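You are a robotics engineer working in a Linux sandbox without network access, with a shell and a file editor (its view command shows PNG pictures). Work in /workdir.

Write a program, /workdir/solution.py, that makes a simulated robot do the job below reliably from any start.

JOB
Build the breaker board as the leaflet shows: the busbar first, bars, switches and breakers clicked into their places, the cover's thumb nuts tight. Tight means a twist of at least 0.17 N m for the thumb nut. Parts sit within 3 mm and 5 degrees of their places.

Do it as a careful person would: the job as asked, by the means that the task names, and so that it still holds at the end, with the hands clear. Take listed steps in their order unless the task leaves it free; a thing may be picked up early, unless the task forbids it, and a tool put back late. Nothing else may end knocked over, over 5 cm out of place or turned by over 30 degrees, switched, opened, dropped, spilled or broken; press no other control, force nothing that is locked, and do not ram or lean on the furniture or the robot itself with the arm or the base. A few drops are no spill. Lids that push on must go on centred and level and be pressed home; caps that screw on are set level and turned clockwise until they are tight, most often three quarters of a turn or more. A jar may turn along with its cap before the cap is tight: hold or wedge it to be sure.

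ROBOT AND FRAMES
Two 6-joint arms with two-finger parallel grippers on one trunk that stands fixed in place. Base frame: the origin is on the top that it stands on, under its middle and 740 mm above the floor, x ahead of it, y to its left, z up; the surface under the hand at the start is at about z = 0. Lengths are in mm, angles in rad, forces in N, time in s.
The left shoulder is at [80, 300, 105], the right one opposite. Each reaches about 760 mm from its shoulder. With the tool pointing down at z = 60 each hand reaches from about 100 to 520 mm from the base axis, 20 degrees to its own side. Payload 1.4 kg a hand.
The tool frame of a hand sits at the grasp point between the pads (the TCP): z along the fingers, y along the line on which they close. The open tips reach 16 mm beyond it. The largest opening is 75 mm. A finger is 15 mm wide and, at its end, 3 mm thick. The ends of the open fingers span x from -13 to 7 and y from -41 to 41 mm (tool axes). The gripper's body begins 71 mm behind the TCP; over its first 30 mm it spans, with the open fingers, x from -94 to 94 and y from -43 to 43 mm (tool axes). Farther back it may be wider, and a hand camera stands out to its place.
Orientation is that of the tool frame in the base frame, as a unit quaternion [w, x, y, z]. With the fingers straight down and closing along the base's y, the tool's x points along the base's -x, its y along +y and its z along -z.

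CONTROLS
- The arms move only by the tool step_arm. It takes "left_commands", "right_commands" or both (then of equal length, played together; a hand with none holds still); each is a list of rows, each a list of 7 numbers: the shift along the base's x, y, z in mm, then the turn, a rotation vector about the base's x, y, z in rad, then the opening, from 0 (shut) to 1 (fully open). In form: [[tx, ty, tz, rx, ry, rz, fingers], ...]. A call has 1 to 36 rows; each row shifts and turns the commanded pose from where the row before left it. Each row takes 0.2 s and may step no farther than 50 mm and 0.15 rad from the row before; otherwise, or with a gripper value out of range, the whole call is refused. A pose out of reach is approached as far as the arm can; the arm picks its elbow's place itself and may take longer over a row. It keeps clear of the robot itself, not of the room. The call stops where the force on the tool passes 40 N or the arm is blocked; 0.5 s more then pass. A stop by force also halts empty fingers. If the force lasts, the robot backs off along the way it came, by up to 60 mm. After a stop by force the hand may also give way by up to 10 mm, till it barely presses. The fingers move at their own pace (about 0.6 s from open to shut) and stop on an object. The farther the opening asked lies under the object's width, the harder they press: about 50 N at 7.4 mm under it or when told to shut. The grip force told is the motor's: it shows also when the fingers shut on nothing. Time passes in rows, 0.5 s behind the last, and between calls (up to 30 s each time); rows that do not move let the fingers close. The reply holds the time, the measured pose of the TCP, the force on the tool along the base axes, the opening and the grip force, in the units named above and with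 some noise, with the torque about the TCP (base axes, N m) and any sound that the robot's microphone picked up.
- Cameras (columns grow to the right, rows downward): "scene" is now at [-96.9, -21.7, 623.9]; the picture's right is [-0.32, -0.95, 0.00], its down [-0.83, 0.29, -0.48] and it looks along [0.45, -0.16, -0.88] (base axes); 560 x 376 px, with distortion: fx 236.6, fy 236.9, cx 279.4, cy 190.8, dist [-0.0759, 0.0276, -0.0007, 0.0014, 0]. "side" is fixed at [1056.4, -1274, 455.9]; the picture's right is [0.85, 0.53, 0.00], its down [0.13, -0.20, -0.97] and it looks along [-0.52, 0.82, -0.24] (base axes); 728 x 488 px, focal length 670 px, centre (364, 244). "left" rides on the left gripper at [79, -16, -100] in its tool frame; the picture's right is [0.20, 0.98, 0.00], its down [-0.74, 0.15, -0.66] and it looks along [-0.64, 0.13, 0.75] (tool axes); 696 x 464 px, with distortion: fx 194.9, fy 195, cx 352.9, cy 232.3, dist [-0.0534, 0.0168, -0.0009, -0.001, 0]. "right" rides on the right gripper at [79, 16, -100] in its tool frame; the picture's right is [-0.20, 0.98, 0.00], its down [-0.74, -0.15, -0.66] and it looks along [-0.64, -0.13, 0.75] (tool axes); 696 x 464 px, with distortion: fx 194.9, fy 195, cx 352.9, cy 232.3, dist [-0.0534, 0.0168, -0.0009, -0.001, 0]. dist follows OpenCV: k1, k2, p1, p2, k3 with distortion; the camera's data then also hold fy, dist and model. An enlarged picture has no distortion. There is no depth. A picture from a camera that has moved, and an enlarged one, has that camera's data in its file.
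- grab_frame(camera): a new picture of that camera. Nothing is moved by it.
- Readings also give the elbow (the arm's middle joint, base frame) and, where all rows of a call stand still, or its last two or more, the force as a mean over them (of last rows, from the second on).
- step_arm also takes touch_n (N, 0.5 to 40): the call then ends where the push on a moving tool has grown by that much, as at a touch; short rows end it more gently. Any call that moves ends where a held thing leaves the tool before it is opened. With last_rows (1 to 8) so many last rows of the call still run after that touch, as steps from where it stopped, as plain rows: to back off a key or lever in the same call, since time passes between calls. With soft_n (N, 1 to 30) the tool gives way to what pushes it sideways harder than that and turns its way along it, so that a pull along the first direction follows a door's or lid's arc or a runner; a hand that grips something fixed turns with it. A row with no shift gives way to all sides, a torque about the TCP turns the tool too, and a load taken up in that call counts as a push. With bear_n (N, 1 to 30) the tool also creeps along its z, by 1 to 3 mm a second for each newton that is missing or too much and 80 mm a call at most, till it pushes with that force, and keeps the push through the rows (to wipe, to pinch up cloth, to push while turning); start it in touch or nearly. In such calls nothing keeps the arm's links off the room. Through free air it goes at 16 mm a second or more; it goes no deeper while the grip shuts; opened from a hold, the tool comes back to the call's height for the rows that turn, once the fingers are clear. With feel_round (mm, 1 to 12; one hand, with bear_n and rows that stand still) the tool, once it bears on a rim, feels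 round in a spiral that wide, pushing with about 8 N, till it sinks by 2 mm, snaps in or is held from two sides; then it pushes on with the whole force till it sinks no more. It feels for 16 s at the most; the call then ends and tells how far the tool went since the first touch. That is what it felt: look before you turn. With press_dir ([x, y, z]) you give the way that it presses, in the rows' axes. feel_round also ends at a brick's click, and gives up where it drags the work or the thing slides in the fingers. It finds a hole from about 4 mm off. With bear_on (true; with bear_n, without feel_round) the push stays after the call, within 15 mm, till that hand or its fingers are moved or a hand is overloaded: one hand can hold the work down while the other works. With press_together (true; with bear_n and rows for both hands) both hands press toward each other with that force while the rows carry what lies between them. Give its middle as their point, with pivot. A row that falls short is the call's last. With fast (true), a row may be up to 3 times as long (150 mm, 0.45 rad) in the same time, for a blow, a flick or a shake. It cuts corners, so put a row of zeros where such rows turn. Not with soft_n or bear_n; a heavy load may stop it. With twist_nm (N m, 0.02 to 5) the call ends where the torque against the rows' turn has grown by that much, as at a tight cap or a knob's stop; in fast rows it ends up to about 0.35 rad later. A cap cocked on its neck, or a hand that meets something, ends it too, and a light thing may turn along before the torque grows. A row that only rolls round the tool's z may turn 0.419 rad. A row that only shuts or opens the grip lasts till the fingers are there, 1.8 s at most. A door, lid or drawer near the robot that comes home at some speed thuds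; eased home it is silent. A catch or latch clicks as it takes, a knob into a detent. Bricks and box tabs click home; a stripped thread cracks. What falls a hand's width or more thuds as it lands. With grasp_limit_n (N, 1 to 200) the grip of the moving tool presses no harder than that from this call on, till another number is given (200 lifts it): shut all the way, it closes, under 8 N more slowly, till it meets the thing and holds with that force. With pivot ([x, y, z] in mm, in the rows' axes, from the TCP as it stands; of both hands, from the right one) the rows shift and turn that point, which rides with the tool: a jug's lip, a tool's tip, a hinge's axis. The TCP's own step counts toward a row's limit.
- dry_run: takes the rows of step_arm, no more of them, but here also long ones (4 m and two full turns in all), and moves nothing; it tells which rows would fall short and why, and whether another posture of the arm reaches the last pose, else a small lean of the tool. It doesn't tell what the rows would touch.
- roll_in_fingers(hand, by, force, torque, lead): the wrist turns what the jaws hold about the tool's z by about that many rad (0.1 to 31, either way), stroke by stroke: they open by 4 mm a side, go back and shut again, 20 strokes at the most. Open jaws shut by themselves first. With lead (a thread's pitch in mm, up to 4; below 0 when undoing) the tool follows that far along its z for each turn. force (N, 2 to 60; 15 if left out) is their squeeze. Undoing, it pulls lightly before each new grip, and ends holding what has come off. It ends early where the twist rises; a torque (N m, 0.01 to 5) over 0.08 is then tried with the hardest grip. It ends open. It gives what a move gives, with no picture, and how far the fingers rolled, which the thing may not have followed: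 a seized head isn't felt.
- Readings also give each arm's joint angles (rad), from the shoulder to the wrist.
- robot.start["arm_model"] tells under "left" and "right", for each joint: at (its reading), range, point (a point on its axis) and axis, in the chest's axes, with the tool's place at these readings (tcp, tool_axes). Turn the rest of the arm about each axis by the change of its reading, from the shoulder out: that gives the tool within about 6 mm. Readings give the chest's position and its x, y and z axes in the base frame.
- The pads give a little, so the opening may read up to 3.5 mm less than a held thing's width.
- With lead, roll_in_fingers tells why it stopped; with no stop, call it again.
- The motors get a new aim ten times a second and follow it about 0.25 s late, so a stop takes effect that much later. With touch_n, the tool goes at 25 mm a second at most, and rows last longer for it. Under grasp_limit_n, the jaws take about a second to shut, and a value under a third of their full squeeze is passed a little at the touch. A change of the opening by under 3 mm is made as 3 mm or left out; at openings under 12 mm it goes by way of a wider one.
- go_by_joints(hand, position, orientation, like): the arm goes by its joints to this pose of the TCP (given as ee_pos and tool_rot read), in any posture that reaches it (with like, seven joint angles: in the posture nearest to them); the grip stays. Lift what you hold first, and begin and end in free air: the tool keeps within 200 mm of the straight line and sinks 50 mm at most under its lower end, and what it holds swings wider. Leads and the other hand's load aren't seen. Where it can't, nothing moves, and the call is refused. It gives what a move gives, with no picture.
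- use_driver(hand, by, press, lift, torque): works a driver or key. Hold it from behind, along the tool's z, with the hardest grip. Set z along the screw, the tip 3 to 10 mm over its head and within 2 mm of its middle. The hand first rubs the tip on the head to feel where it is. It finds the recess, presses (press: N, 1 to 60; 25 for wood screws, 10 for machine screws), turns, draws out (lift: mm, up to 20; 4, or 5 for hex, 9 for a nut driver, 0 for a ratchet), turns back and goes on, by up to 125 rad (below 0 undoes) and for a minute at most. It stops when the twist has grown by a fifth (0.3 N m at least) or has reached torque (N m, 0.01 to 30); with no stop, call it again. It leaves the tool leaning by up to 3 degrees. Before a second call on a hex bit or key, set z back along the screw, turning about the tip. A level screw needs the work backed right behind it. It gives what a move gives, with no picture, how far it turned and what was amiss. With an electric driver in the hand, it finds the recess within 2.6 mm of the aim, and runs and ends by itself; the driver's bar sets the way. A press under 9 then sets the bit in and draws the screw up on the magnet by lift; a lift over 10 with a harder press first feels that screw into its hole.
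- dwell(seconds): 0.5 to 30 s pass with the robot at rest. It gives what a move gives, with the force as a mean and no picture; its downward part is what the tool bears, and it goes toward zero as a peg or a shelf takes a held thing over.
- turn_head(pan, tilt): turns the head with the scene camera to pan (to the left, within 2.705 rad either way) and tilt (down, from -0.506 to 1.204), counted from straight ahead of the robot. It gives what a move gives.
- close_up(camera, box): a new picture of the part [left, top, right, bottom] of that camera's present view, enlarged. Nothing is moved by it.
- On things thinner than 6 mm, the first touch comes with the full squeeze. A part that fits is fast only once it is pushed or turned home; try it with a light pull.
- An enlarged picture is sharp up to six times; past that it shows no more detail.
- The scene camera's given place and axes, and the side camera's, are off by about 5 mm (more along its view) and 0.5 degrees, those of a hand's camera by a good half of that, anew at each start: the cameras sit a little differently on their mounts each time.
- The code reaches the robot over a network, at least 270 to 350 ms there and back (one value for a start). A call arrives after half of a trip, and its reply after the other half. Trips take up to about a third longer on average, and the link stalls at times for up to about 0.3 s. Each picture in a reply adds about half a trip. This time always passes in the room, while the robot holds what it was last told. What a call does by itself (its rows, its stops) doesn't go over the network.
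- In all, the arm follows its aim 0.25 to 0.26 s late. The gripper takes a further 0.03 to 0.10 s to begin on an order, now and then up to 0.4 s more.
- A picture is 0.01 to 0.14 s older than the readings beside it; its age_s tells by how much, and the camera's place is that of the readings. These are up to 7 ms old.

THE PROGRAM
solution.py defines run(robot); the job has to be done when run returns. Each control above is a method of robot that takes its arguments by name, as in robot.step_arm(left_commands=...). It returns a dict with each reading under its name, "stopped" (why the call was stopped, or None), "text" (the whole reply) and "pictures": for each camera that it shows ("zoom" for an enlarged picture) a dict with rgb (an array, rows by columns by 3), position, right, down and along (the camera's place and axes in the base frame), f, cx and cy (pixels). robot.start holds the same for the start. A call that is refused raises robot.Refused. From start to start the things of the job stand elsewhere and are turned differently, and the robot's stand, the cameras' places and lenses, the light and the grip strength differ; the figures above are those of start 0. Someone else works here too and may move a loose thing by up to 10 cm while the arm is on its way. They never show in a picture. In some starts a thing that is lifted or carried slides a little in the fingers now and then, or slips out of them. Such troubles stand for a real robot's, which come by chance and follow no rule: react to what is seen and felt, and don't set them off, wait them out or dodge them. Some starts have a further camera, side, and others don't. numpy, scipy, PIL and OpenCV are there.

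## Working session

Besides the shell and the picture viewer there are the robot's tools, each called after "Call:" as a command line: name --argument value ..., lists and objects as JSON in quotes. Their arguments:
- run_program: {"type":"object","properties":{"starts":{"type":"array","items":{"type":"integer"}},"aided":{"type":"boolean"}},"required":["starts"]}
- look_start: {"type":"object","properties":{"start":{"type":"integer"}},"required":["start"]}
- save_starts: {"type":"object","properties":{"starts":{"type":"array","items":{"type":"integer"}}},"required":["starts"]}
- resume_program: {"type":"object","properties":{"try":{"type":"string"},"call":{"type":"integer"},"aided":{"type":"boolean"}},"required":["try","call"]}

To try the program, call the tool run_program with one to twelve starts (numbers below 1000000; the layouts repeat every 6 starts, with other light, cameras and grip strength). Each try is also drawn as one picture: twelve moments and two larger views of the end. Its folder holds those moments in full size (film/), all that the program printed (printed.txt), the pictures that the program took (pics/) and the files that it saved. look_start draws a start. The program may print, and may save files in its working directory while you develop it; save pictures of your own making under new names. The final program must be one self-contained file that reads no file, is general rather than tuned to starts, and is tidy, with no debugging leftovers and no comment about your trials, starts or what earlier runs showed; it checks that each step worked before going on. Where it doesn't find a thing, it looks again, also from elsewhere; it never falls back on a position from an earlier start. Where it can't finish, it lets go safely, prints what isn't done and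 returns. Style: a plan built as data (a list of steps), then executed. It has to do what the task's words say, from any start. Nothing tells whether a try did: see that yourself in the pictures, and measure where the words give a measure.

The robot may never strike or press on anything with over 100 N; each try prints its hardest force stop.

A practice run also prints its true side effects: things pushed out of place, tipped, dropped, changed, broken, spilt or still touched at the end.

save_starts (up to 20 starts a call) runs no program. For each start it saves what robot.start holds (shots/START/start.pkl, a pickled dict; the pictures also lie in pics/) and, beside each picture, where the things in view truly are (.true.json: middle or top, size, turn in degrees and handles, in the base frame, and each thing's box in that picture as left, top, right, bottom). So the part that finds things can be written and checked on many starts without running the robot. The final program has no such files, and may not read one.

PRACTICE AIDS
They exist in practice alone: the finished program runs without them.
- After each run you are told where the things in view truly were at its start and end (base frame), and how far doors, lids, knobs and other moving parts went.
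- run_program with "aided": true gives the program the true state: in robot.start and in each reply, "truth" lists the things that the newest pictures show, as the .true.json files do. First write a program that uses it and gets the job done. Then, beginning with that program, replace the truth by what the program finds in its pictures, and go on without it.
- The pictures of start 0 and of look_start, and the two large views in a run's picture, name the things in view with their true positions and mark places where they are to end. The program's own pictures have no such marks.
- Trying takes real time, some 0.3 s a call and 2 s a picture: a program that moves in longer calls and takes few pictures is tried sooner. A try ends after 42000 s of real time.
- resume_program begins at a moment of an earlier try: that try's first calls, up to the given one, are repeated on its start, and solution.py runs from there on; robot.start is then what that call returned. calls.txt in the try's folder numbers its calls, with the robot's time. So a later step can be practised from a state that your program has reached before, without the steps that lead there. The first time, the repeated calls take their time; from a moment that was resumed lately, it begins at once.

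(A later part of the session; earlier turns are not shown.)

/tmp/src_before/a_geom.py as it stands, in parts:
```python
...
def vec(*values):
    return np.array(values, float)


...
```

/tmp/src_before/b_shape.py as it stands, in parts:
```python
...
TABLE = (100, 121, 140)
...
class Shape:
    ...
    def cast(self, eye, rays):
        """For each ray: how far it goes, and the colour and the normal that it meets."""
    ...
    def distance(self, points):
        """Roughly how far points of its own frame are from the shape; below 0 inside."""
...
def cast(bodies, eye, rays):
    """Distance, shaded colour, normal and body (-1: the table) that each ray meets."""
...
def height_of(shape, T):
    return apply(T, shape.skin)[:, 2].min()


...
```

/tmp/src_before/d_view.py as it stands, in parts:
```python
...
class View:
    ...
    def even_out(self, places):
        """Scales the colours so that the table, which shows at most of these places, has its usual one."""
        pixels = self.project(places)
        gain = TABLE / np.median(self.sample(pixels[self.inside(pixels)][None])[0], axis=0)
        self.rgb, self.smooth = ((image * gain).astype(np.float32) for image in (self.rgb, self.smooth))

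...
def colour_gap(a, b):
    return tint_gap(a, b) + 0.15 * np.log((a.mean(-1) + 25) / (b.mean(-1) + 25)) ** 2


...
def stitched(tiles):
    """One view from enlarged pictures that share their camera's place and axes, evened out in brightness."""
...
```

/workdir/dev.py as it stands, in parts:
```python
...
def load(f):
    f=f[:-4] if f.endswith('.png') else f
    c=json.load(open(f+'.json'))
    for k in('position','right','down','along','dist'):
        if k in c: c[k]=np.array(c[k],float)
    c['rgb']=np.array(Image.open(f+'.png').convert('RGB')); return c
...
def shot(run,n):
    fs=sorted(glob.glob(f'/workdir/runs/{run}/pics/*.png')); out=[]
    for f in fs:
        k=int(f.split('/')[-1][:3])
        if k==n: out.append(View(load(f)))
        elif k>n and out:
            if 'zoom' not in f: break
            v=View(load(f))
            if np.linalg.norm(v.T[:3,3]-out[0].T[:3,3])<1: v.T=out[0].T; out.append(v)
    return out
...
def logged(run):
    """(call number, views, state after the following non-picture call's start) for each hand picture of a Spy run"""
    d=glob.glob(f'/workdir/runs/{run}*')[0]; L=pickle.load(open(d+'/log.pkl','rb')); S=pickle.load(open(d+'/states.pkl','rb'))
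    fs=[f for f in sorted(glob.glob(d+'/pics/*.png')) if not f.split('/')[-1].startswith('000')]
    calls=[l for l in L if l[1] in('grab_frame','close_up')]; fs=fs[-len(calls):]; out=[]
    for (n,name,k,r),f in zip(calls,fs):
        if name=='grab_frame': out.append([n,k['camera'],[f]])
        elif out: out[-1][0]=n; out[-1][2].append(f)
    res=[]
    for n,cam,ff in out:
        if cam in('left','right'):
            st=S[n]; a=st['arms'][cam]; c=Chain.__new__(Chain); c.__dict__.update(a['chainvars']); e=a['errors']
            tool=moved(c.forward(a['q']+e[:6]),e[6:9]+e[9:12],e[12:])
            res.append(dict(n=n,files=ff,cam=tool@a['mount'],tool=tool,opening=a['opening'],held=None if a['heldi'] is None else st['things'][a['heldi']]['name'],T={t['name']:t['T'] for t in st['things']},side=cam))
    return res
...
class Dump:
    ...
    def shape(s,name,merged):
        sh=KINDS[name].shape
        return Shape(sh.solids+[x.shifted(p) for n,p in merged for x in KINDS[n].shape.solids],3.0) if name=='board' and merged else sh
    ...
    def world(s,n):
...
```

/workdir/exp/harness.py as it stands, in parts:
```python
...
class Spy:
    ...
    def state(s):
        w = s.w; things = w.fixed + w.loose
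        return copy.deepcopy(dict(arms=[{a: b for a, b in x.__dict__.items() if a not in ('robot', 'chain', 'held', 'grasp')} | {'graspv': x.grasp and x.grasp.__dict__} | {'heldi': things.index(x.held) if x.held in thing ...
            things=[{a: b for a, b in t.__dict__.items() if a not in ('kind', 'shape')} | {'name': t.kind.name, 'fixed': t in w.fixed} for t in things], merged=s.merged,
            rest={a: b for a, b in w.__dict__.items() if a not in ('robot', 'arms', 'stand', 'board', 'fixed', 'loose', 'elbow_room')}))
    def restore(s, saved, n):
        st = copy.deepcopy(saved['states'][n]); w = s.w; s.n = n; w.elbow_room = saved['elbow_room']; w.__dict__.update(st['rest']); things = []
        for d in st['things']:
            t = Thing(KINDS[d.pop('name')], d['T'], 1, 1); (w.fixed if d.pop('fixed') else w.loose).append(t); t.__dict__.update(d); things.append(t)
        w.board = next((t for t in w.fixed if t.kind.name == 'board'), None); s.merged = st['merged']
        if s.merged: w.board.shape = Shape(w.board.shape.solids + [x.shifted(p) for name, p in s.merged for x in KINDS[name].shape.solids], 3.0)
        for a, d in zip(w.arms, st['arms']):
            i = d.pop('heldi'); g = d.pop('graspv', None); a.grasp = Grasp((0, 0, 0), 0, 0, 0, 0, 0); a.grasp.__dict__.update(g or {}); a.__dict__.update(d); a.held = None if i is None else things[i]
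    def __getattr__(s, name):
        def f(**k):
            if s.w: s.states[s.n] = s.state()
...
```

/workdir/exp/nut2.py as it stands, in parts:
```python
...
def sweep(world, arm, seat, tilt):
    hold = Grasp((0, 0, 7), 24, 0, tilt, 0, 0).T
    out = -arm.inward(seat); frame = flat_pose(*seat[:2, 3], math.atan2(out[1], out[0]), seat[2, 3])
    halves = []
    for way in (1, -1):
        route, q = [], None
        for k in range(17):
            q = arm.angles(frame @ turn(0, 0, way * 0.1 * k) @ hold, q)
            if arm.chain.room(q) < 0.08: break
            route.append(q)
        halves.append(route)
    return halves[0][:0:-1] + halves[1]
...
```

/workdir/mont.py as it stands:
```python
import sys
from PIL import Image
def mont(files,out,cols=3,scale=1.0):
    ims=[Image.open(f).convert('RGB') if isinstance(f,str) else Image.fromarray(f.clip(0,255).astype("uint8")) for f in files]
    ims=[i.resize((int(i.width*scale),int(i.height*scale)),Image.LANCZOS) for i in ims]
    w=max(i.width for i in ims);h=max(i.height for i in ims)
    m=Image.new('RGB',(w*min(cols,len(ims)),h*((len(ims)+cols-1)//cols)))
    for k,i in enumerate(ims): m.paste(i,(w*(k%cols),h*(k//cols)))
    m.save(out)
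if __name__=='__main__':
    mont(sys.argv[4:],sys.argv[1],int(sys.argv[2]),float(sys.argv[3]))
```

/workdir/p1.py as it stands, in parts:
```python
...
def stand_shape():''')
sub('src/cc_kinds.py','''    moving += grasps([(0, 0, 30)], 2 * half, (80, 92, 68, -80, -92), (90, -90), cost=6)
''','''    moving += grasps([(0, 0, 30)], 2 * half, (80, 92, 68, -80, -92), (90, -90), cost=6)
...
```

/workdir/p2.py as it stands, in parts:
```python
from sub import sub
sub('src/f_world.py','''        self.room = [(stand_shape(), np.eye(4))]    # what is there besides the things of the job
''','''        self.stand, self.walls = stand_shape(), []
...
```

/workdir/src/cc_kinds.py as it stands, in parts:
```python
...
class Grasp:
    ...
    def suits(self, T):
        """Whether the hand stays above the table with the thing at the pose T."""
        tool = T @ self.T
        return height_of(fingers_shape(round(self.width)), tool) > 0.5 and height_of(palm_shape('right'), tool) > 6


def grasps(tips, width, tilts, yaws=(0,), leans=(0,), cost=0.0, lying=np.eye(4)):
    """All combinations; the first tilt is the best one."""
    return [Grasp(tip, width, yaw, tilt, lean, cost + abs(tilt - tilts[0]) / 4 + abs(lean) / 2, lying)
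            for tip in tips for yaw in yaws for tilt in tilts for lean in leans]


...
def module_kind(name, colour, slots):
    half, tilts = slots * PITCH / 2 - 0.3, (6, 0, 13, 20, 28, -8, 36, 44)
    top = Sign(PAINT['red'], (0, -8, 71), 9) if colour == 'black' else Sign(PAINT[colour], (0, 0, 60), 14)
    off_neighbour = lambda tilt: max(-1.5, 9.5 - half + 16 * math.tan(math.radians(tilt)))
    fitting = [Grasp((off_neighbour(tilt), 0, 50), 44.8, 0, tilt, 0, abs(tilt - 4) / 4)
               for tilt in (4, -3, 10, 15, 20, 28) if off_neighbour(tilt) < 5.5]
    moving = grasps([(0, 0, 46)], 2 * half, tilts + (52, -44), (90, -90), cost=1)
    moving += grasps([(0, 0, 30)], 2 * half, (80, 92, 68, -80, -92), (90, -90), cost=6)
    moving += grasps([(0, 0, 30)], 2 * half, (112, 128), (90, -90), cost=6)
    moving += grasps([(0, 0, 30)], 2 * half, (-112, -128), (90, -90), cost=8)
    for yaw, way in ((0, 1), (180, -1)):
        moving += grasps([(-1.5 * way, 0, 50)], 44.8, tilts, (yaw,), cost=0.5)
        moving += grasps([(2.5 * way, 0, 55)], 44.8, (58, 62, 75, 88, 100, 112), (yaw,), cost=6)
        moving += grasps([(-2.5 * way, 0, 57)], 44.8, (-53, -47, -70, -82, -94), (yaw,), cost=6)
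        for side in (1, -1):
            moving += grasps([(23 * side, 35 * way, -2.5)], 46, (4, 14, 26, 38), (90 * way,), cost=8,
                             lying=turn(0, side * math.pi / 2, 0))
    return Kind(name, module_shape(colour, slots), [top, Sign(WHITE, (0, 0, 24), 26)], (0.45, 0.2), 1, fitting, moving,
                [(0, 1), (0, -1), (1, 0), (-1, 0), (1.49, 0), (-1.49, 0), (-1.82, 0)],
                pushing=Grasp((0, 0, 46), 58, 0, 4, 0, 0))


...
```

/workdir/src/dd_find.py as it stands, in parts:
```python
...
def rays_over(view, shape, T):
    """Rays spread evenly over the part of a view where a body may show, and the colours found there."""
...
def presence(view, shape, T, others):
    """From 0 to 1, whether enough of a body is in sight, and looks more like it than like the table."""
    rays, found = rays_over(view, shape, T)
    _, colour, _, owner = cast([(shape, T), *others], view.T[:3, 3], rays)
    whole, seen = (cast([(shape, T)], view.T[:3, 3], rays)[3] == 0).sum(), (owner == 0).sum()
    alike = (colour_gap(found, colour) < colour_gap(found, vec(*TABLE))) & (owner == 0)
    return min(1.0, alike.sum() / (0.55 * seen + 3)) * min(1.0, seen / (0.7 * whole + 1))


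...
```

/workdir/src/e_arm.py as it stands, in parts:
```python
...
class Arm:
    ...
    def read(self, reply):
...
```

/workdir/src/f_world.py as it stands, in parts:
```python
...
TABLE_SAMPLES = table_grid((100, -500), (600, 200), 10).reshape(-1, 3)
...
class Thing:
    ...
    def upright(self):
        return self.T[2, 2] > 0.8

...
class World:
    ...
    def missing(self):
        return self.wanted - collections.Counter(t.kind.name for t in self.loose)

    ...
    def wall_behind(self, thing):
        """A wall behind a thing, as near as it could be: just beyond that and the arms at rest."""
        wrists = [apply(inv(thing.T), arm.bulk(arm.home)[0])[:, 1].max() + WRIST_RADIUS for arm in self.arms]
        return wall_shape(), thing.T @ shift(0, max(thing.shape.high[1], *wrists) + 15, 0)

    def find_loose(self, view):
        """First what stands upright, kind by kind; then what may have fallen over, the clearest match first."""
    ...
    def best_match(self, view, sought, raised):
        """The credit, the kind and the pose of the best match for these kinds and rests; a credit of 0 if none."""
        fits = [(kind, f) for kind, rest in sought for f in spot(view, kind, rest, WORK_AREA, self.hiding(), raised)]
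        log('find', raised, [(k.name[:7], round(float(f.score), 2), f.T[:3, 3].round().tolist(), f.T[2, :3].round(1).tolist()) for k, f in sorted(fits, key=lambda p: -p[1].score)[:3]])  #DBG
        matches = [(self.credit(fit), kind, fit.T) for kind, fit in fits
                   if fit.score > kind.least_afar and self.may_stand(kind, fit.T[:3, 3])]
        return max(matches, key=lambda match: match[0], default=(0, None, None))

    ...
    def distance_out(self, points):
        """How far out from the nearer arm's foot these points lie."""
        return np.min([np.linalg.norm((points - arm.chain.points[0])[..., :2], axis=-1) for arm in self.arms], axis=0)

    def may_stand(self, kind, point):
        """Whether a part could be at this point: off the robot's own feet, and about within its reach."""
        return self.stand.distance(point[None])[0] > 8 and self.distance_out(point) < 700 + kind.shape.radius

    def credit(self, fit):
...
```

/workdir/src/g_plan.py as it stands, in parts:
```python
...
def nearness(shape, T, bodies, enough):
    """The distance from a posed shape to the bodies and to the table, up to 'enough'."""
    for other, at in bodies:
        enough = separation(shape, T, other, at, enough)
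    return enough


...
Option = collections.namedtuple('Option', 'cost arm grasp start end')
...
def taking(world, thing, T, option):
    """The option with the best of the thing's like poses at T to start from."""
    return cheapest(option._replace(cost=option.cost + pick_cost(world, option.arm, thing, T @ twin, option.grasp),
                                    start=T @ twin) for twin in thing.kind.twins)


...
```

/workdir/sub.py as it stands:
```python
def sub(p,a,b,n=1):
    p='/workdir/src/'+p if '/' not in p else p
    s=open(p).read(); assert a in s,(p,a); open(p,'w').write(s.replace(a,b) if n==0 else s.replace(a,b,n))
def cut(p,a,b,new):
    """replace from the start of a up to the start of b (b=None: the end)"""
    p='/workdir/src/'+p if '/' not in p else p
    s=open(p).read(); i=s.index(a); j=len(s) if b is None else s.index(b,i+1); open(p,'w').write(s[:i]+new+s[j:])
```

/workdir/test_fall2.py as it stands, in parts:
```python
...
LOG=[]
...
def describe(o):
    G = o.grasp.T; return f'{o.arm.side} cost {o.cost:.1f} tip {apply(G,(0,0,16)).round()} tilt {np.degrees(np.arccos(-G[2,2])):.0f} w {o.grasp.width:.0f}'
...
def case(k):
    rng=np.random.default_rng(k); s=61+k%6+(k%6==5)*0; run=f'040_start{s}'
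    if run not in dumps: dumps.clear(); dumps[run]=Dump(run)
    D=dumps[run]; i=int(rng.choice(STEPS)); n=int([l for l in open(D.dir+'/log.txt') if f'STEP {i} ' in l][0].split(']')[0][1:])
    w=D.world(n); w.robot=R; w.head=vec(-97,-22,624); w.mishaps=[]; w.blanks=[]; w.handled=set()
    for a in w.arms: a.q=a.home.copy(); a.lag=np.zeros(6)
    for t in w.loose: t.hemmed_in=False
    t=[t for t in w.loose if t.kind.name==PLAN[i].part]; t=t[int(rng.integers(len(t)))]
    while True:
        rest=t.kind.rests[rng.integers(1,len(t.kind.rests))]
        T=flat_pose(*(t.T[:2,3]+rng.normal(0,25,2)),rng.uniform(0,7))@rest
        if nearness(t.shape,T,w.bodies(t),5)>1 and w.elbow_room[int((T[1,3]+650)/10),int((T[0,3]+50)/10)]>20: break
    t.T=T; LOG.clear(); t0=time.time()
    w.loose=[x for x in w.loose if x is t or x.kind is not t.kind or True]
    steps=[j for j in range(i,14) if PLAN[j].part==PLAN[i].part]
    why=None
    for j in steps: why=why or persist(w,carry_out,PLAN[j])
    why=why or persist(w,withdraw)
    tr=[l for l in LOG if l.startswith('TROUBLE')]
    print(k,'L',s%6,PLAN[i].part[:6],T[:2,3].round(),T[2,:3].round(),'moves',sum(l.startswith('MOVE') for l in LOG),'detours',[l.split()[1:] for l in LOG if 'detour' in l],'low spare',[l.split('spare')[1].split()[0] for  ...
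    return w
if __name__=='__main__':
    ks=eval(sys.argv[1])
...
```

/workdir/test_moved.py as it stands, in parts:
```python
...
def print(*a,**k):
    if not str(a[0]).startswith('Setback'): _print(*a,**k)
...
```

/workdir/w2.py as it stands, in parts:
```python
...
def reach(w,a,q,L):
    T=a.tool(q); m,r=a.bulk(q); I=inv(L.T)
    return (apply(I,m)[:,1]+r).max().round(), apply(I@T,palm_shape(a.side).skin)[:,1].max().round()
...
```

```bash
cd /workdir && cat > p3.py <<'E'
from sub import sub
sub('./exp/harness.py',"""'arms', 'stand', 'board',""","""'arms', 'stand', 'walls', 'board',""")
sub('./exp/harness.py',"""a.held = None if i is None else things[i]
""","""a.held = None if i is None else things[i]
        w.walls = [w.wall_behind(t) for t in w.fixed if t.kind.name == 'leaflet']
""")
E
PYTHONPATH=. python3 p3.py
cat > s2.py <<'E'
"""replays a survey: s2.py run call(end of first head panorama)"""
exec(open('dev.py').read())
import sys,time
def log(*a): print(re.sub(r'\s+',' ',' '.join(map(str,a)))[:200])
def pano_at(D,n):
    k=0; tags=[]
    for c in D.calls:
        if c[1] in('grab_frame','close_up'): k+=1; tags.append((c[0],k))
    pics=[t for m,t in tags if m<=n][-9:]
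    return pics
D=Dump(sys.argv[1]); n=int(sys.argv[2])
fs=[f for f in D.files if 'zoom' in f]
# picture numbers: count pictures per call from the file names
allf=sorted(glob.glob(D.dir+'/pics/*.png'),key=lambda f:int(f.split('/')[-1].split('_')[0]))
ms=[m for m in D.matches if m['n']<=n]; last=max(t for t,_ in ms[-1]['views'])
rest=D.files[last:]; z=[i for i,f in enumerate(rest) if 'zoom' in f]
i0=next(i for i in z if all(j in z for j in range(i,i+9)))
v=stitched([load(f) for f in rest[i0:i0+9]]); v.even_out(TABLE_SAMPLES)
w=D.world(n-1); w.loose=[t for t in w.loose if t.on_board]
t0=time.time(); w.find_loose(v); print(time.time()-t0)
print([(t.kind.name,t.T[:3,3].round(),t.T[2,:3].round(2)) for t in w.loose],w.missing())
E
(python3 s2.py 061_start132 706 > o1.txt 2>&1 &  python3 s2.py 061_start134 892 > o2.txt 2>&1; wait); cat o1.txt o2.txt
```

```text
find 0 [('cover', 0.7, [646.0, -319.0, -5.0], [-0.0, -0.0, 1.0]), ('cover', 0.47, [504.0, 61.0, -0.0], [0.0, 0.0, 1.0]), ('cover', 0.07, [48.0, -496.0, -0.0], [0.0, -0.0, 1.0])]
find 0 [('blue br', 0.74, [118.0, -116.0, -0.0], [0.0, -0.0, 1.0]), ('blue br', 0.67, [214.0, 181.0, -1.0], [-0.0, -0.0, 1.0])]
find 0 [('blue br', 0.67, [214.0, 181.0, -1.0], [-0.0, -0.0, 1.0])]
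find 0 [('green b', 0.05, [238.0, 88.0, 0.0], [0.0, 0.0, 1.0])]
find 0 [('thumb n', 0.9, [288.0, -289.0, 0.0], [-0.0, 0.0, 1.0]), ('thumb n', 0.89, [353.0, -294.0, 0.0], [-0.0, 0.0, 1.0]), ('thumb n', 0.32, [587.0, 198.0, -0.0], [-0.0, -0.0, 1.0])]
find 0 [('thumb n', 0.89, [353.0, -294.0, 0.0], [-0.0, 0.0, 1.0]), ('thumb n', 0.32, [587.0, 198.0, -0.0], [-0.0, -0.0, 1.0]), ('thumb n', 0.23, [655.0, -177.0, 0.0], [0.0, -0.0, 1.0])]
find 0 [('yellow ', 0.81, [466.0, -87.0, 8.0], [-1.0, 0.0, -0.0]), ('yellow ', 0.8, [466.0, -87.0, 8.0], [-1.0, 0.0, -0.0]), ('green b', 0.73, [314.0, 52.0, 7.0], [1.0, -0.0, 0.0])]
find 0 [('green b', 0.73, [314.0, 52.0, 7.0], [1.0, -0.0, 0.0]), ('green b', 0.72, [313.0, 52.0, 8.0], [1.0, -0.0, 0.0]), ('yellow ', 0.67, [253.0, -224.0, -1.0], [0.0, -0.0, 1.0])]
find 0 [('yellow ', 0.67, [253.0, -224.0, -1.0], [0.0, -0.0, 1.0]), ('yellow ', 0.44, [155.0, -458.0, 62.0], [0.0, -0.7, -0.7]), ('yellow ', 0.43, [155.0, -459.0, 62.0], [-0.0, 0.7, -0.7])]
find 12 [('yellow ', 0.99, [380.0, 94.0, 109.0], [0.2, -0.7, -0.7]), ('yellow ', 0.96, [383.0, 94.0, 106.0], [-0.2, 0.7, -0.7]), ('yellow ', 0.73, [531.0, -39.0, 94.0], [0.3, -0.7, -0.7])]
180.52858304977417
[('cover', array([ 646., -319.,    0.]), array([0., 0., 1.])), ('blue breaker', array([ 118., -116.,    0.]), array([0., 0., 1.])), ('blue breaker', array([214., 181.,   0.]), array([0., 0., 1.])), ('thumb nut', array([ 288., -289.,    0.]), array([0., 0., 1.])), ('thumb nut', array([ 353., -294.,    0.]), array([0., 0., 1.])), ('yellow breaker', array([466., -87.,   9.]), array([-1.,  0.,  0.])), ('green breaker', array([313.,  51.,   9.]), array([1., 0., 0.])), ('yellow breaker', array([380.,  94., 109.]), array([ 0.19, -0.72, -0.67]))] Counter()
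find 0 [('cover', 0.77, [660.0, -320.0, 4.0], [0.0, 0.0, 1.0]), ('cover', 0.77, [660.0, -320.0, 4.0], [0.0, 0.0, 1.0]), ('cover', 0.33, [622.0, -15.0, 0.0], [0.0, -0.0, 1.0])]
find 0 [('green b', 0.1, [264.0, 143.0, 0.0], [-0.0, -0.0, 1.0])]
find 0 [('thumb n', 0.89, [348.0, -308.0, 0.0], [-0.0, 0.0, 1.0]), ('thumb n', 0.86, [309.0, -265.0, 0.0], [0.0, 0.0, 1.0]), ('thumb n', 0.26, [772.0, -360.0, 0.0], [-0.0, 0.0, 1.0])]
find 0 [('thumb n', 0.86, [309.0, -265.0, 0.0], [0.0, 0.0, 1.0]), ('thumb n', 0.26, [772.0, -360.0, 0.0], [-0.0, 0.0, 1.0]), ('thumb n', 0.13, [269.0, 154.0, -0.0], [0.0, -0.0, 1.0])]
find 0 [('green b', 0.72, [336.0, 120.0, 10.0], [1.0, 0.0, -0.0]), ('green b', 0.72, [336.0, 120.0, 9.0], [1.0, 0.0, -0.0]), ('blue br', 0.47, [336.0, 120.0, 10.0], [1.0, 0.0, -0.0])]
find 0 [('blue br', 0.34, [446.0, 89.0, 42.0], [-0.0, -1.0, 0.0]), ('blue br', 0.34, [446.0, 89.0, 42.0], [-0.0, -1.0, 0.0]), ('blue br', 0.34, [163.0, -457.0, 70.0], [0.0, -0.3, -1.0])]
find 12 [('blue br', 0.75, [144.0, 119.0, 62.0], [0.0, -0.7, -0.7]), ('blue br', 0.75, [144.0, 119.0, 62.0], [0.0, -0.7, -0.7]), ('blue br', 0.75, [144.0, 119.0, 62.0], [-0.0, 0.7, -0.7])]
132.09715938568115
[('cover', array([ 660., -320.,    0.]), array([0., 0., 1.])), ('thumb nut', array([ 348., -308.,    0.]), array([0., 0., 1.])), ('thumb nut', array([ 309., -265.,    0.]), array([0., 0., 1.])), ('green breaker', array([336., 120.,   9.]), array([1., 0., 0.])), ('blue breaker', array([144., 119.,  62.]), array([ 0.  , -0.72, -0.69]))] Counter()
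```

```bash
cd /workdir && sed -n 85,253p src/d_view.py
```

```text
            off_face = np.abs(((rays * reach[:, None] - sight) * normal).sum(1))
            own.append((owner == 0) & (off_face < 0.5 + spread) & (np.abs(reach - far) < 1 + 15 * spread))
            clear.append(own[-1] | (reach > far - 1 - 3 * spread))
            colours.append(colour)
        seen = (own[0] | own[1]) & clear[0] & clear[1] & (slant > 0.25)
        c0, c1 = colours
        step = (c1 - c0) / (c1 + c0 + 60).mean(1, keepdims=True)
        contrast = np.linalg.norm(step, axis=1)
        keep = np.flatnonzero(seen & (contrast > 0.07))
        stride, keep = stride * (len(keep) // most + 1), keep[::len(keep) // most + 1]
        self.view, self.index, self.local = view, index[keep], local[index[keep]]
        self.sides = np.stack([c0[keep], c1[keep]], 1)
        self.step = step[keep] / contrast[keep, None]
        self.pixels = view.project(points[keep])
        tangent = view.project(points[keep] + 0.1 * along[keep]) - self.pixels
        length = np.linalg.norm(tangent, axis=1)
        stretch = length / 0.1 * shape.spacing * stride
        self.weight = np.minimum(1.0, contrast[keep] / 0.25) * np.minimum(1.0, stretch / 3)
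        self.normal = tangent[:, ::-1] * (1, -1) / length[:, None]
        sideways = ((view.project(points[keep] + 0.1 * across[keep]) - self.pixels) * self.normal).sum(1)
        self.normal *= np.sign(sideways)[:, None]
        self.scale = np.abs(sideways) / 0.1

    def __len__(self):
        return len(self.local)

    def candidates(self, reach, count=4):
        """Across each edge, the offsets (pixels) and merits of the likeliest steps in colour."""
        offsets = np.arange(-reach - 3, reach + 4, dtype=float)
        line = self.pixels[:, None] + offsets[None, :, None] * self.normal[:, None]
        tangent = self.normal[:, None, ::-1] * (1, -1)
        profile = sum(self.view.sample(line + k * tangent) for k in (-1.5, 0, 1.5)) / 3
        slope = ((profile[:, 2:] - profile[:, :-2]) * self.step[:, None]).sum(2)
        left, mid, right = slope[:, 1:-3], slope[:, 2:-2], slope[:, 3:-1]
        before, after = profile[:, 1:-5], profile[:, 5:-1]
        strength = np.maximum(mid, 0) / ((before + after).mean(2) + 40)
        merit = strength ** 2 / (strength ** 2 + 0.05 ** 2)
        merit *= np.exp(-0.5 * (tint_gap(before, self.sides[:, :1]) + tint_gap(after, self.sides[:, 1:])) / 0.35 ** 2)
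        merit *= (mid > left) & (mid >= right) & self.view.inside(line[:, 3:-3])
        place = offsets[3:-3] + 0.5 * (left - right) / np.minimum(left - 2 * mid + right, -1e-6)
        best = np.argsort(-merit, axis=1)[:, :count]
        merit = np.take_along_axis(merit, best, 1)
        return np.where(merit > 0, np.take_along_axis(place, best, 1), 0), merit

    def jacobian(self, T, about):
        """Pixels across each edge for a shift, and for a turn about a point (base axes)."""
        points = apply(T, self.local)
        here = self.view.project(points)
        rate = np.stack([((self.view.project(points + d) - here) * self.normal).sum(1) / 0.01
                         for d in 0.01 * np.eye(3)], 1)
        return np.hstack([rate, np.cross(points - about, rate)])

    def offset(self, T):
        return ((self.view.project(apply(T, self.local)) - self.pixels) * self.normal).sum(1)


def tint(colours):
    logs = np.log(colours + 25.0)
    return logs - logs.mean(-1, keepdims=True)


def tint_gap(a, b):
    return ((tint(a) - tint(b)) ** 2).sum(-1)


def colour_gap(a, b):
    return tint_gap(a, b) + 0.15 * np.log((a.mean(-1) + 25) / (b.mean(-1) + 25)) ** 2


def likeness(colours, colour):
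    """From 0 to 1, how well colours of an evened view match this one."""
    lighter = np.log((colours.mean(-1) + 25) / (np.mean(colour) + 25))
    return np.exp(-0.5 * (tint_gap(colours, vec(*colour)) / 0.2 ** 2 + (lighter / 0.3) ** 2))


def skew(v):
    return np.array([[0, -v[2], v[1]], [v[2], 0, -v[0]], [-v[1], v[0], 0]])


def doubt(shifts, turns, pivot=(0, 0, 0)):
    """Covariance of a pose from spreads in mm and degrees; it turns about a point this far off."""
    spread = np.diag(np.concatenate([np.ones(3) * shifts, np.radians(np.ones(3) * turns)]))
    spread[:3, 3:] = skew(pivot) @ spread[3:, 3:]
    return spread @ spread.T


class Fit:
    def __init__(self, T, cov, score, count):
        self.T, self.cov, self.score, self.count = T, cov, score, count


def fit_pose(views, shape, prior, cov, others=(), start=None, reaches=(14, 7, 4), most=900):
    """Moves a shape from its likely pose till its edges lie on those in the views."""
    T = prior if start is None else start
    stiff = np.linalg.inv(cov)
    total, score, count = stiff, 0.0, 0
    for reach in reaches:
        sets = [e for e in (Edges(v, shape, T, others, most) for v in views) if len(e) > 3]
        if not sets:
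            return Fit(T, cov, 0.0, 0)
        found = [e.candidates(reach) for e in sets]
        place, merit = (np.concatenate([f[k] for f in found]) for k in (0, 1))
        weight = np.concatenate([e.weight for e in sets])
        floor = np.concatenate([np.hypot(0.45, 0.15 * e.scale) for e in sets])
        J = np.concatenate([e.jacobian(T, T[:3, 3]) for e in sets])
        for width in np.geomspace(reach / 2, reach / 6, 6):
            sigma = np.maximum(width, floor)
            miss = place - np.concatenate([e.offset(T) for e in sets])[:, None]
            like = merit * np.exp(-0.5 * (miss / sigma[:, None]) ** 2)
            share = like / (like.sum(1, keepdims=True) + 0.1)
            w = weight * 0.15 / np.maximum(0.5 * sigma, floor) ** 2
            total = stiff + J.T @ (J * (w * share.sum(1))[:, None])
            pull = J.T @ (w * (share * miss).sum(1)) + stiff @ np.concatenate(gap(T, prior))
            step = np.linalg.solve(total, pull)
            T = moved(T, step[:3], step[3:])
        close = merit * np.exp(-0.5 * (miss / (2 * floor[:, None])) ** 2)
        score, count = float(close.max(1) @ weight / weight.sum()), len(weight)
    return Fit(T, np.linalg.inv(total), score, count)


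def search(view, shape, poses, cov, radius, others=(), keep=3):
    """Slides each pose's edges over the picture; returns the best matches as poses."""
    blur = cv2.GaussianBlur(view.smooth, (0, 0), 1.3)
    level = blur.mean(2, keepdims=True) * 2 + 40
    gx, gy = (cv2.Sobel(blur, cv2.CV_32F, a, 1 - a, scale=0.25) / level for a in (1, 0))
    tints = tint(view.smooth).astype(np.float32)
    steps = np.arange(-radius, radius + 1, 2.0)
    slides = np.stack(np.meshgrid(steps, steps), -1).reshape(-1, 2)
    matches = []
    for T in poses:
        e = Edges(view, shape, T, others, 160)
        if len(e) < 10:
            continue
        at, normal = e.pixels[:, None] + slides, e.normal[:, None]
        slope = view.sample(at, gx) * normal[..., :1] + view.sample(at, gy) * normal[..., 1:]
        strength = np.maximum((slope * e.step[:, None]).sum(2), 0)
        wrong = sum(((view.sample(at + k * normal, tints) - tint(e.sides[:, None, i])) ** 2).sum(2)
                    for i, k in enumerate((-2.5, 2.5)))
        merit = strength / (strength + 0.04) * np.exp(-0.5 * wrong / 0.35 ** 2)
        scores = (e.weight @ merit / e.weight.sum()).reshape(len(steps), -1).astype(np.float32)
        peaks = np.flatnonzero(scores == cv2.dilate(scores, np.ones((5, 5))))
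        for i in peaks[np.argsort(-scores.flat[peaks])[:keep]]:
            matches.append((scores.flat[i], T, e, slides[i]))
    results = []
    for _, T, e, slide in sorted(matches, key=lambda m: -m[0])[:keep]:
        J = e.jacobian(T, T[:3, 3])
        step = np.linalg.solve(J.T @ J / 20 + np.linalg.inv(cov), J.T @ (e.normal @ slide) / 20)
        results.append(moved(T, step[:3], step[3:]))
    return results


def stitched(tiles):
    """One view from enlarged pictures that share their camera's place and axes, evened out in brightness."""
    views = [View(tile) for tile in tiles]
    focal = max(v.focal[0] for v in views)
    ends = np.array([(corner - v.centre) / v.focal * focal for v in views for corner in ((0, 0), (v.width, v.height))])
    centre, (width, height) = -ends.min(0), np.ptp(ends, axis=0).astype(int)
    whole = np.full((height, width, 3), np.nan, np.float32)
    for v in views:
        k = focal / v.focal
        part = cv2.warpAffine(v.rgb.astype(np.float32), np.c_[np.diag(k), centre - k * v.centre], (width, height),
                              borderValue=(np.nan,) * 3)
        ratios = (whole + 1) / (part + 1)
        shared = np.isfinite(ratios).all(2)
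        whole = np.where(np.isnan(whole), part * (np.median(ratios[shared], 0) if shared.any() else 1), whole)
    view = View({**tiles[0], 'rgb': np.nan_to_num(whole), 'f': focal, 'fy': focal,
                 'cx': centre[0] + 0.5, 'cy': centre[1] + 0.5})
    view.hidden = cv2.dilate(np.isnan(whole[..., 0]).astype(np.uint8), np.ones((7, 7)))
    return view
```

```bash
cd /workdir && cat > p4.py <<'E'
from sub import sub
sub('src/f_world.py','''    def may_stand(self, kind, point):
        """Whether a part could be at this point: off the robot's own feet, and about within its reach."""
        return self.stand.distance(point[None])[0] > 8 and self.distance_out(point) < 700 + kind.shape.radius
''','''    def may_rest(self, shape, T):
        """Whether a part could be there: on the table or on the kit, off the robot's feet, and about within reach."""
        kit = [(t.shape, t.T) for t in self.fixed + self.loose if t.kind.name != 'leaflet']
        borne, point = nearness(shape, T, kit, height_of(shape, T)) < 12, T[:3, 3]
        return borne and self.stand.distance(point[None])[0] > 8 and self.distance_out(point) < 700 + shape.radius
''')
sub('src/f_world.py','''self.may_stand(kind, fit.T[:3, 3])''','''self.may_rest(kind.shape, fit.T)''')
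E
PYTHONPATH=. python3 p4.py; (python3 s2.py 061_start132 706 > o1.txt 2>&1 &  timeout 550 python3 test_fall2.py "range(0,18)" "[3,4,5,6,7,8,9,10]" > o2.txt 2>&1; wait); tail -7 o1.txt; cat o2.txt | sed 's/np.float64//g'
```

```text
find 0 [('yellow ', 0.81, [466.0, -87.0, 8.0], [-1.0, 0.0, -0.0]), ('yellow ', 0.8, [466.0, -87.0, 8.0], [-1.0, 0.0, -0.0]), ('green b', 0.73, [314.0, 52.0, 7.0], [1.0, -0.0, 0.0])]
find 0 [('green b', 0.73, [314.0, 52.0, 7.0], [1.0, -0.0, 0.0]), ('green b', 0.72, [313.0, 52.0, 8.0], [1.0, -0.0, 0.0]), ('yellow ', 0.67, [253.0, -224.0, -1.0], [0.0, -0.0, 1.0])]
find 0 [('yellow ', 0.67, [253.0, -224.0, -1.0], [0.0, -0.0, 1.0]), ('yellow ', 0.44, [155.0, -458.0, 62.0], [0.0, -0.7, -0.7]), ('yellow ', 0.43, [155.0, -459.0, 62.0], [-0.0, 0.7, -0.7])]
find 12 [('yellow ', 0.99, [380.0, 94.0, 109.0], [0.2, -0.7, -0.7]), ('yellow ', 0.96, [383.0, 94.0, 106.0], [-0.2, 0.7, -0.7]), ('yellow ', 0.73, [531.0, -39.0, 94.0], [0.3, -0.7, -0.7])]
find 45 [('yellow ', 0.98, [383.0, 94.0, 106.0], [-0.2, 0.7, -0.7]), ('yellow ', 0.96, [380.0, 94.0, 109.0], [0.2, -0.7, -0.7]), ('yellow ', 0.66, [253.0, -223.0, 0.0], [0.0, -0.0, 1.0])]
211.78338932991028
[('cover', array([ 646., -319.,    0.]), array([0., 0., 1.])), ('blue breaker', array([ 118., -116.,    0.]), array([0., 0., 1.])), ('blue breaker', array([214., 181.,   0.]), array([0., 0., 1.])), ('thumb nut', array([ 288., -289.,    0.]), array([0., 0., 1.])), ('thumb nut', array([ 353., -294.,    0.]), array([0., 0., 1.])), ('yellow breaker', array([466., -87.,   9.]), array([-1.,  0.,  0.])), ('green breaker', array([313.,  51.,   9.]), array([1., 0., 0.])), ('yellow breaker', array([445., -86.,  32.]), array([ 1.  , -0.07, -0.06]))] Counter()
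0 L 1 blue b [239. -60.] [ 0.  1. -1.] moves 3 detours [['89']] low spare ['-6.1'] ok {} 11s
6 L 1 yellow [ 69. 151.] [0. 1. 0.] moves 3 detours [['203'], ['152']] low spare ['-68.7', '-30.8'] ok {} 10s
12 L 1 yellow [101. 164.] [1. 0. 0.] moves 3 detours [] low spare [] ok {} 8s
1 L 2 yellow [87. 70.] [ 0. -1. -1.] moves 3 detours [] low spare [] FAIL {'the yellow breaker cannot be grasped': 12} 3s
7 L 2 green  [329.  99.] [ 0.  1. -1.] moves 3 detours [] low spare [] ok {} 4s
13 L 2 green  [282. 132.] [ 0. -0. -1.] moves 3 detours [['32']] low spare ['-6.5'] ok {} 5s
2 L 3 blue b [132. 153.] [1. 0. 0.] moves 3 detours [] low spare [] ok {} 9s
8 L 3 blue b [240.  17.] [1. 0. 0.] moves 4 detours [['87']] low spare ['-17.0'] ok {} 15s
14 L 3 orange [ 141. -150.] [ 0. -1. -1.] moves 3 detours [] low spare [] ok {} 19s
3 L 4 blue b [  73. -134.] [ 0. -0. -1.] moves 3 detours [] low spare [] ok {} 14s
9 L 4 yellow [287.  36.] [ 0. -0. -1.] moves 5 detours [] low spare [] FAIL {'the yellow breaker cannot be grasped': 12} 6s
15 L 4 green  [217. 128.] [ 0.  1. -1.] moves 3 detours [] low spare [] ok {} 11s
4 L 5 blue b [211.  15.] [ 0. -0. -1.] moves 3 detours [] low spare [] FAIL {'the blue breaker cannot be grasped': 12} 3s
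10 L 5 blue b [115.  78.] [ 0. -0. -1.] moves 3 detours [] low spare ['-3.6'] ok {} 10s
16 L 5 yellow [ 81. 149.] [ 0. -1.  0.] moves 3 detours [] low spare [] ok {} 11s
5 L 0 blue b [183. 200.] [-1.  0.  0.] moves 4 detours [] low spare [] ok {} 4s
11 L 0 orange [ 212. -207.] [-1.  0.  0.] moves 3 detours [['3']] low spare ['-12.8'] ok {} 6s
17 L 0 blue b [208. 135.] [-1.  0.  0.] moves 5 detours [] low spare [] ok {} 12s
```

```bash
cd /workdir && cat > p5.py <<'E'
from sub import sub
sub('src/dd_find.py','''    """From 0 to 1, whether enough of a body is in sight, and looks more like it than like the table."""
    rays, found = rays_over(view, shape, T)
    _, colour, _, owner = cast([(shape, T), *others], view.T[:3, 3], rays)
    whole, seen = (cast([(shape, T)], view.T[:3, 3], rays)[3] == 0).sum(), (owner == 0).sum()
    alike = (colour_gap(found, colour) < colour_gap(found, vec(*TABLE))) & (owner == 0)
''','''    """From 0 to 1, whether enough of a body is in sight, and looks more like it than like what is behind it."""
    rays, found = rays_over(view, shape, T)
    _, colour, _, owner = cast([(shape, T), *others], view.T[:3, 3], rays)
    whole, seen = (cast([(shape, T)], view.T[:3, 3], rays)[3] == 0).sum(), (owner == 0).sum()
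    behind = cast(others, view.T[:3, 3], rays)[1]
    alike = (colour_gap(found, colour) < colour_gap(found, behind)) & (colour_gap(colour, behind) > 0.002)
''')
E
PYTHONPATH=. python3 p5.py; cat > d1.py <<'E'
src=open('test_fall2.py').read(); exec(src[:src.index("if __name__")])
for k in eval(sys.argv[1]):
    w=case(k); print('\n'.join(re.sub(r'\s+',' ',l) for l in LOG if l.startswith('MOVE')))
    for t in w.loose:
        if not t.upright():
            w.mishaps=[]
            hs=[taking(w,t,t.T,Option(g.cost,arm,g,None,None)) for g in t.kind.moving for arm in w.arms]
            print(t.T[:3,3].round(),t.T[2,:3].round(2),[describe(h) for h in hs if h]); print('suits',[round(np.degrees(np.arccos(-g.T[2,2]))) for g in t.kind.moving if g.suits(t.T)])
            print('ends',[[round(np.degrees(np.arccos(-g.T[2,2]))) for g in t.kind.moving if g.suits(t.T) and g.suits(r)] for r in t.kind.rests])
E
(python3 s2.py 061_start132 706 > o1.txt 2>&1 &  python3 d1.py "[1,9,4]" "[3,4,5,6,7,8,9,10]" > o2.txt 2>&1; wait); tail -9 o1.txt; cat o2.txt | sed 's/np.float64//g'
```

```text
find 0 [('thumb n', 0.89, [353.0, -294.0, 0.0], [-0.0, 0.0, 1.0]), ('thumb n', 0.32, [587.0, 198.0, -0.0], [-0.0, -0.0, 1.0]), ('thumb n', 0.23, [655.0, -177.0, 0.0], [0.0, -0.0, 1.0])]
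find 0 [('yellow ', 0.81, [466.0, -87.0, 8.0], [-1.0, 0.0, -0.0]), ('yellow ', 0.8, [466.0, -87.0, 8.0], [-1.0, 0.0, -0.0]), ('green b', 0.73, [314.0, 52.0, 7.0], [1.0, -0.0, 0.0])]
find 0 [('green b', 0.73, [314.0, 52.0, 7.0], [1.0, -0.0, 0.0]), ('green b', 0.72, [313.0, 52.0, 8.0], [1.0, -0.0, 0.0]), ('yellow ', 0.67, [253.0, -224.0, -1.0], [0.0, -0.0, 1.0])]
find 0 [('yellow ', 0.67, [253.0, -224.0, -1.0], [0.0, -0.0, 1.0]), ('yellow ', 0.44, [155.0, -458.0, 62.0], [0.0, -0.7, -0.7]), ('yellow ', 0.43, [155.0, -459.0, 62.0], [-0.0, 0.7, -0.7])]
find 12 [('yellow ', 0.66, [253.0, -223.0, 0.0], [0.0, -0.0, 1.0]), ('yellow ', 0.36, [386.0, 94.0, 99.0], [-0.2, 0.4, -0.9]), ('yellow ', 0.36, [152.0, -453.0, 51.0], [0.0, 1.0, -0.2])]
find 45 [('yellow ', 0.66, [253.0, -223.0, 0.0], [0.0, -0.0, 1.0]), ('yellow ', 0.45, [386.0, 97.0, 110.0], [-0.2, 0.5, -0.9]), ('yellow ', 0.3, [100.0, -455.0, 63.0], [-0.2, -0.7, -0.7])]
find 85 [('yellow ', 0.66, [253.0, -223.0, 0.0], [0.0, -0.0, 1.0]), ('yellow ', 0.45, [386.0, 97.0, 110.0], [0.2, -0.5, -0.9]), ('yellow ', 0.24, [598.0, -69.0, 146.0], [-0.1, 0.1, -1.0])]
268.9356029033661
[('cover', array([ 646., -319.,    0.]), array([0., 0., 1.])), ('blue breaker', array([ 118., -116.,    0.]), array([0., 0., 1.])), ('blue breaker', array([214., 181.,   0.]), array([0., 0., 1.])), ('thumb nut', array([ 288., -289.,    0.]), array([0., 0., 1.])), ('thumb nut', array([ 353., -294.,    0.]), array([0., 0., 1.])), ('yellow breaker', array([466., -87.,   9.]), array([-1.,  0.,  0.])), ('green breaker', array([313.,  51.,   9.]), array([1., 0., 0.])), ('yellow breaker', array([ 253., -224.,    0.]), array([0., 0., 1.]))] Counter()
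1 L 2 yellow [87. 70.] [ 0. -1. -1.] moves 3 detours [] low spare [] FAIL {'the yellow breaker cannot be grasped': 12} 4s
MOVE yellow breaker [371.88 35.97] left cost 2.9 tip [ 2. 0. 50.] tilt 4 w 45 [280. 40.]
MOVE yellow breaker [280.36 40.41] right cost 0.0 tip [ 2. 0. 50.] tilt 4 w 45 direct
MOVE blue breaker [150.09 -21.03] right cost 0.5 tip [ 2. 0. 50.] tilt 4 w 45 [190. -80.]
[87. 70. 62.] [ 0.   -0.72 -0.7 ] []
suits [80, 92, 80, 92, 112, 128, 112, 128]
ends [[], [], [], [], [80, 92, 80, 92, 112, 128, 112, 128], [], [80, 92, 80, 92, 112, 128, 112, 128], [112, 128, 112, 128]]
9 L 4 yellow [287.  36.] [ 0. -0. -1.] moves 5 detours [] low spare [] FAIL {'the yellow breaker cannot be grasped': 12} 7s
MOVE yellow breaker [ 56.89 108.61] left cost 4.9 tip [ 2. 0. 50.] tilt 4 w 45 [190. -80.]
MOVE yellow breaker [190.46 -79.84] right cost 1.5 tip [ 4. 0. 50.] tilt 10 w 45 direct
MOVE thumb nut [266.56 -80. ] right cost 1.7 tip [0. 0. 6.] tilt 4 w 24 [ 190. -140.]
MOVE green breaker [205.84 138.81] left cost 0.6 tip [ 2. 0. 50.] tilt 4 w 45 [250. 220.]
MOVE blue breaker [156.41 -5.72] left cost 0.9 tip [ 2. 0. 50.] tilt 4 w 45 [130. 130.]
[287.  36.  70.] [ 0.   -0.28 -0.96] []
suits [112, 128, 112, 128, 90]
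ends [[], [], [90], [], [112, 128, 112, 128], [], [112, 128, 112, 128], [112, 128, 112, 128, 90]]
4 L 5 blue b [211.  15.] [ 0. -0. -1.] moves 3 detours [] low spare [] FAIL {'the blue breaker cannot be grasped': 12} 3s
MOVE blue breaker [123.77 102.98] left cost 3.1 tip [ 2. 0. 50.] tilt 4 w 45 [130. 70.]
MOVE blue breaker [130. 70.] right cost 3.1 tip [ 5. 0. 50.] tilt 15 w 45 direct
MOVE green breaker [235.67 144.61] left cost 0.3 tip [ 2. 0. 50.] tilt 4 w 45 [250. 190.]
[211.  15.  70.] [ 0.   -0.28 -0.96] []
suits [112, 128, 112, 128, 90]
ends [[], [], [90], [], [112, 128, 112, 128], [], [112, 128, 112, 128], [112, 128, 112, 128, 90]]
```

```bash
cd /workdir && cat > p6.py <<'E'
from sub import sub
sub('src/cc_kinds.py','''    moving += grasps([(0, 0, 30)], 2 * half, (112, 128), (90, -90), cost=6)
    moving += grasps([(0, 0, 30)], 2 * half, (-112, -128), (90, -90), cost=8)
''','''    for way in (1, -1):
        moving += grasps([(0, 0, 30)], 2 * half, way * vec(128, 112, 140, 152), (90, -90), cost=6)
''')
E
PYTHONPATH=. python3 p6.py; sed -i 's/rest=t.kind.rests\[rng.integers(1,len(t.kind.rests))\]/rest=t.kind.rests[rng.integers(int(os.environ.get("R0",1)),int(os.environ.get("R1",len(t.kind.rests))))]/; s/^import sys,time/import sys,time,os/' test_fall2.py
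(R0=5 timeout 560 python3 test_fall2.py "range(0,30)" "[3,4,5,6,7,8,9,10]" > o1.txt 2>&1 & R1=5 timeout 560 python3 test_fall2.py "range(30,78)" "[3,4,5,6,7,8,9,10]" > o2.txt 2>&1; wait); for f in o1.txt o2.txt; do grep -c ok $f; grep -E "FAIL|\{'" $f | sed 's/np.float64//g'; done
```

```text
28
12 L 1 yellow [ 64. 137.] [ 0.  1. -1.] moves 4 detours [['438'], ['212']] low spare ['-37.6', '-30.7', '-37.3'] ok {'there is no free way': 1} 28s
24 L 1 yellow [168. -57.] [ 0. -0. -1.] moves 6 detours [['376'], ['302']] low spare ['-18.7', '-35.9', '-35.9', '-35.9'] ok {'there is no free way': 2} 80s
47
46 L 5 yellow [-18. 122.] [-1.  0.  0.] moves 1 detours [] low spare [] FAIL {'the yellow breaker cannot be grasped': 12} 3s
64 L 5 yellow [108.  58.] [0. 1. 0.] moves 6 detours [] low spare ['-64.3', '-64.3'] ok {'there is no free way': 2} 26s
```

```bash
cd /workdir && cat test_find2.py; sed -n 1,30p test_fall.py | grep -n "def take\|way_it\|handled"; ls -d runs/055* runs/049* runs/047* | tr '\n' ' '
```

```text
exec(open('/workdir/dev.py').read())
import sys,time
def log(*a): pass
for s in eval(sys.argv[2]):
    run=f'{sys.argv[1]}_start{s}'; v=pano1(run); w=Dump(run).world(15); w.fixed=[]; w.loose=[]; w.board=None; t0=time.time(); sc=[]
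    def log(*a):
        if a[0]=='find' and a[2] and not np.isscalar(a[2][0]): sc.append((a[1],[x[0] for x in a[2]]))
    w.find_fixed(v); w.find_loose(v); tr=truth(s%6); bad=[]
    for t in w.fixed+w.loose:
        if t.kind.name=='board': continue
        u=min((u for u in tr if t.kind.name in u['name']),key=lambda u:np.linalg.norm(np.array(u['centre'][:2])-t.T[:2,3]))
        e=np.linalg.norm(np.array(u['centre'][:2])-t.T[:2,3]); da=(np.degrees(yaw_of(t.T))-u['yaw']+180/t.kind.folds)%(360/t.kind.folds)-180/t.kind.folds
        if e>20 or (abs(da)>6 and t.kind.folds<3) or not t.upright(): bad.append((t.kind.name,round(e),round(da)))
    print(s,len(w.fixed),dict(w.missing()),bad,[(n[:7],x[:3]) for n,x in sc if sys.argv[3] in n],f'{time.time()-t0:.0f}s',flush=True)
20:def take(w,t,o): CUR[0]=o.grasp; _take(w,t,o)
30:    w=D.world(n); w.robot=R; w.head=vec(-97,-22,624); w.mishaps=[]; w.blanks=[]; w.handled=set()
runs/047_start112 runs/047_start113 runs/047_start114 runs/047_start115 runs/049_start200 runs/049_start201 runs/049_start202 runs/049_start203 runs/049_start204 runs/049_start205 runs/049_start206 runs/049_start207 runs/049_start208 runs/049_start209 runs/049_start210 runs/049_start211 runs/055_start300 runs/055_start301 runs/055_start302 runs/055_start303 runs/055_start304 runs/055_start305 runs/055_start306 runs/055_start307 runs/055_start308 runs/055_start309 runs/055_start310 runs/055_start311 
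```

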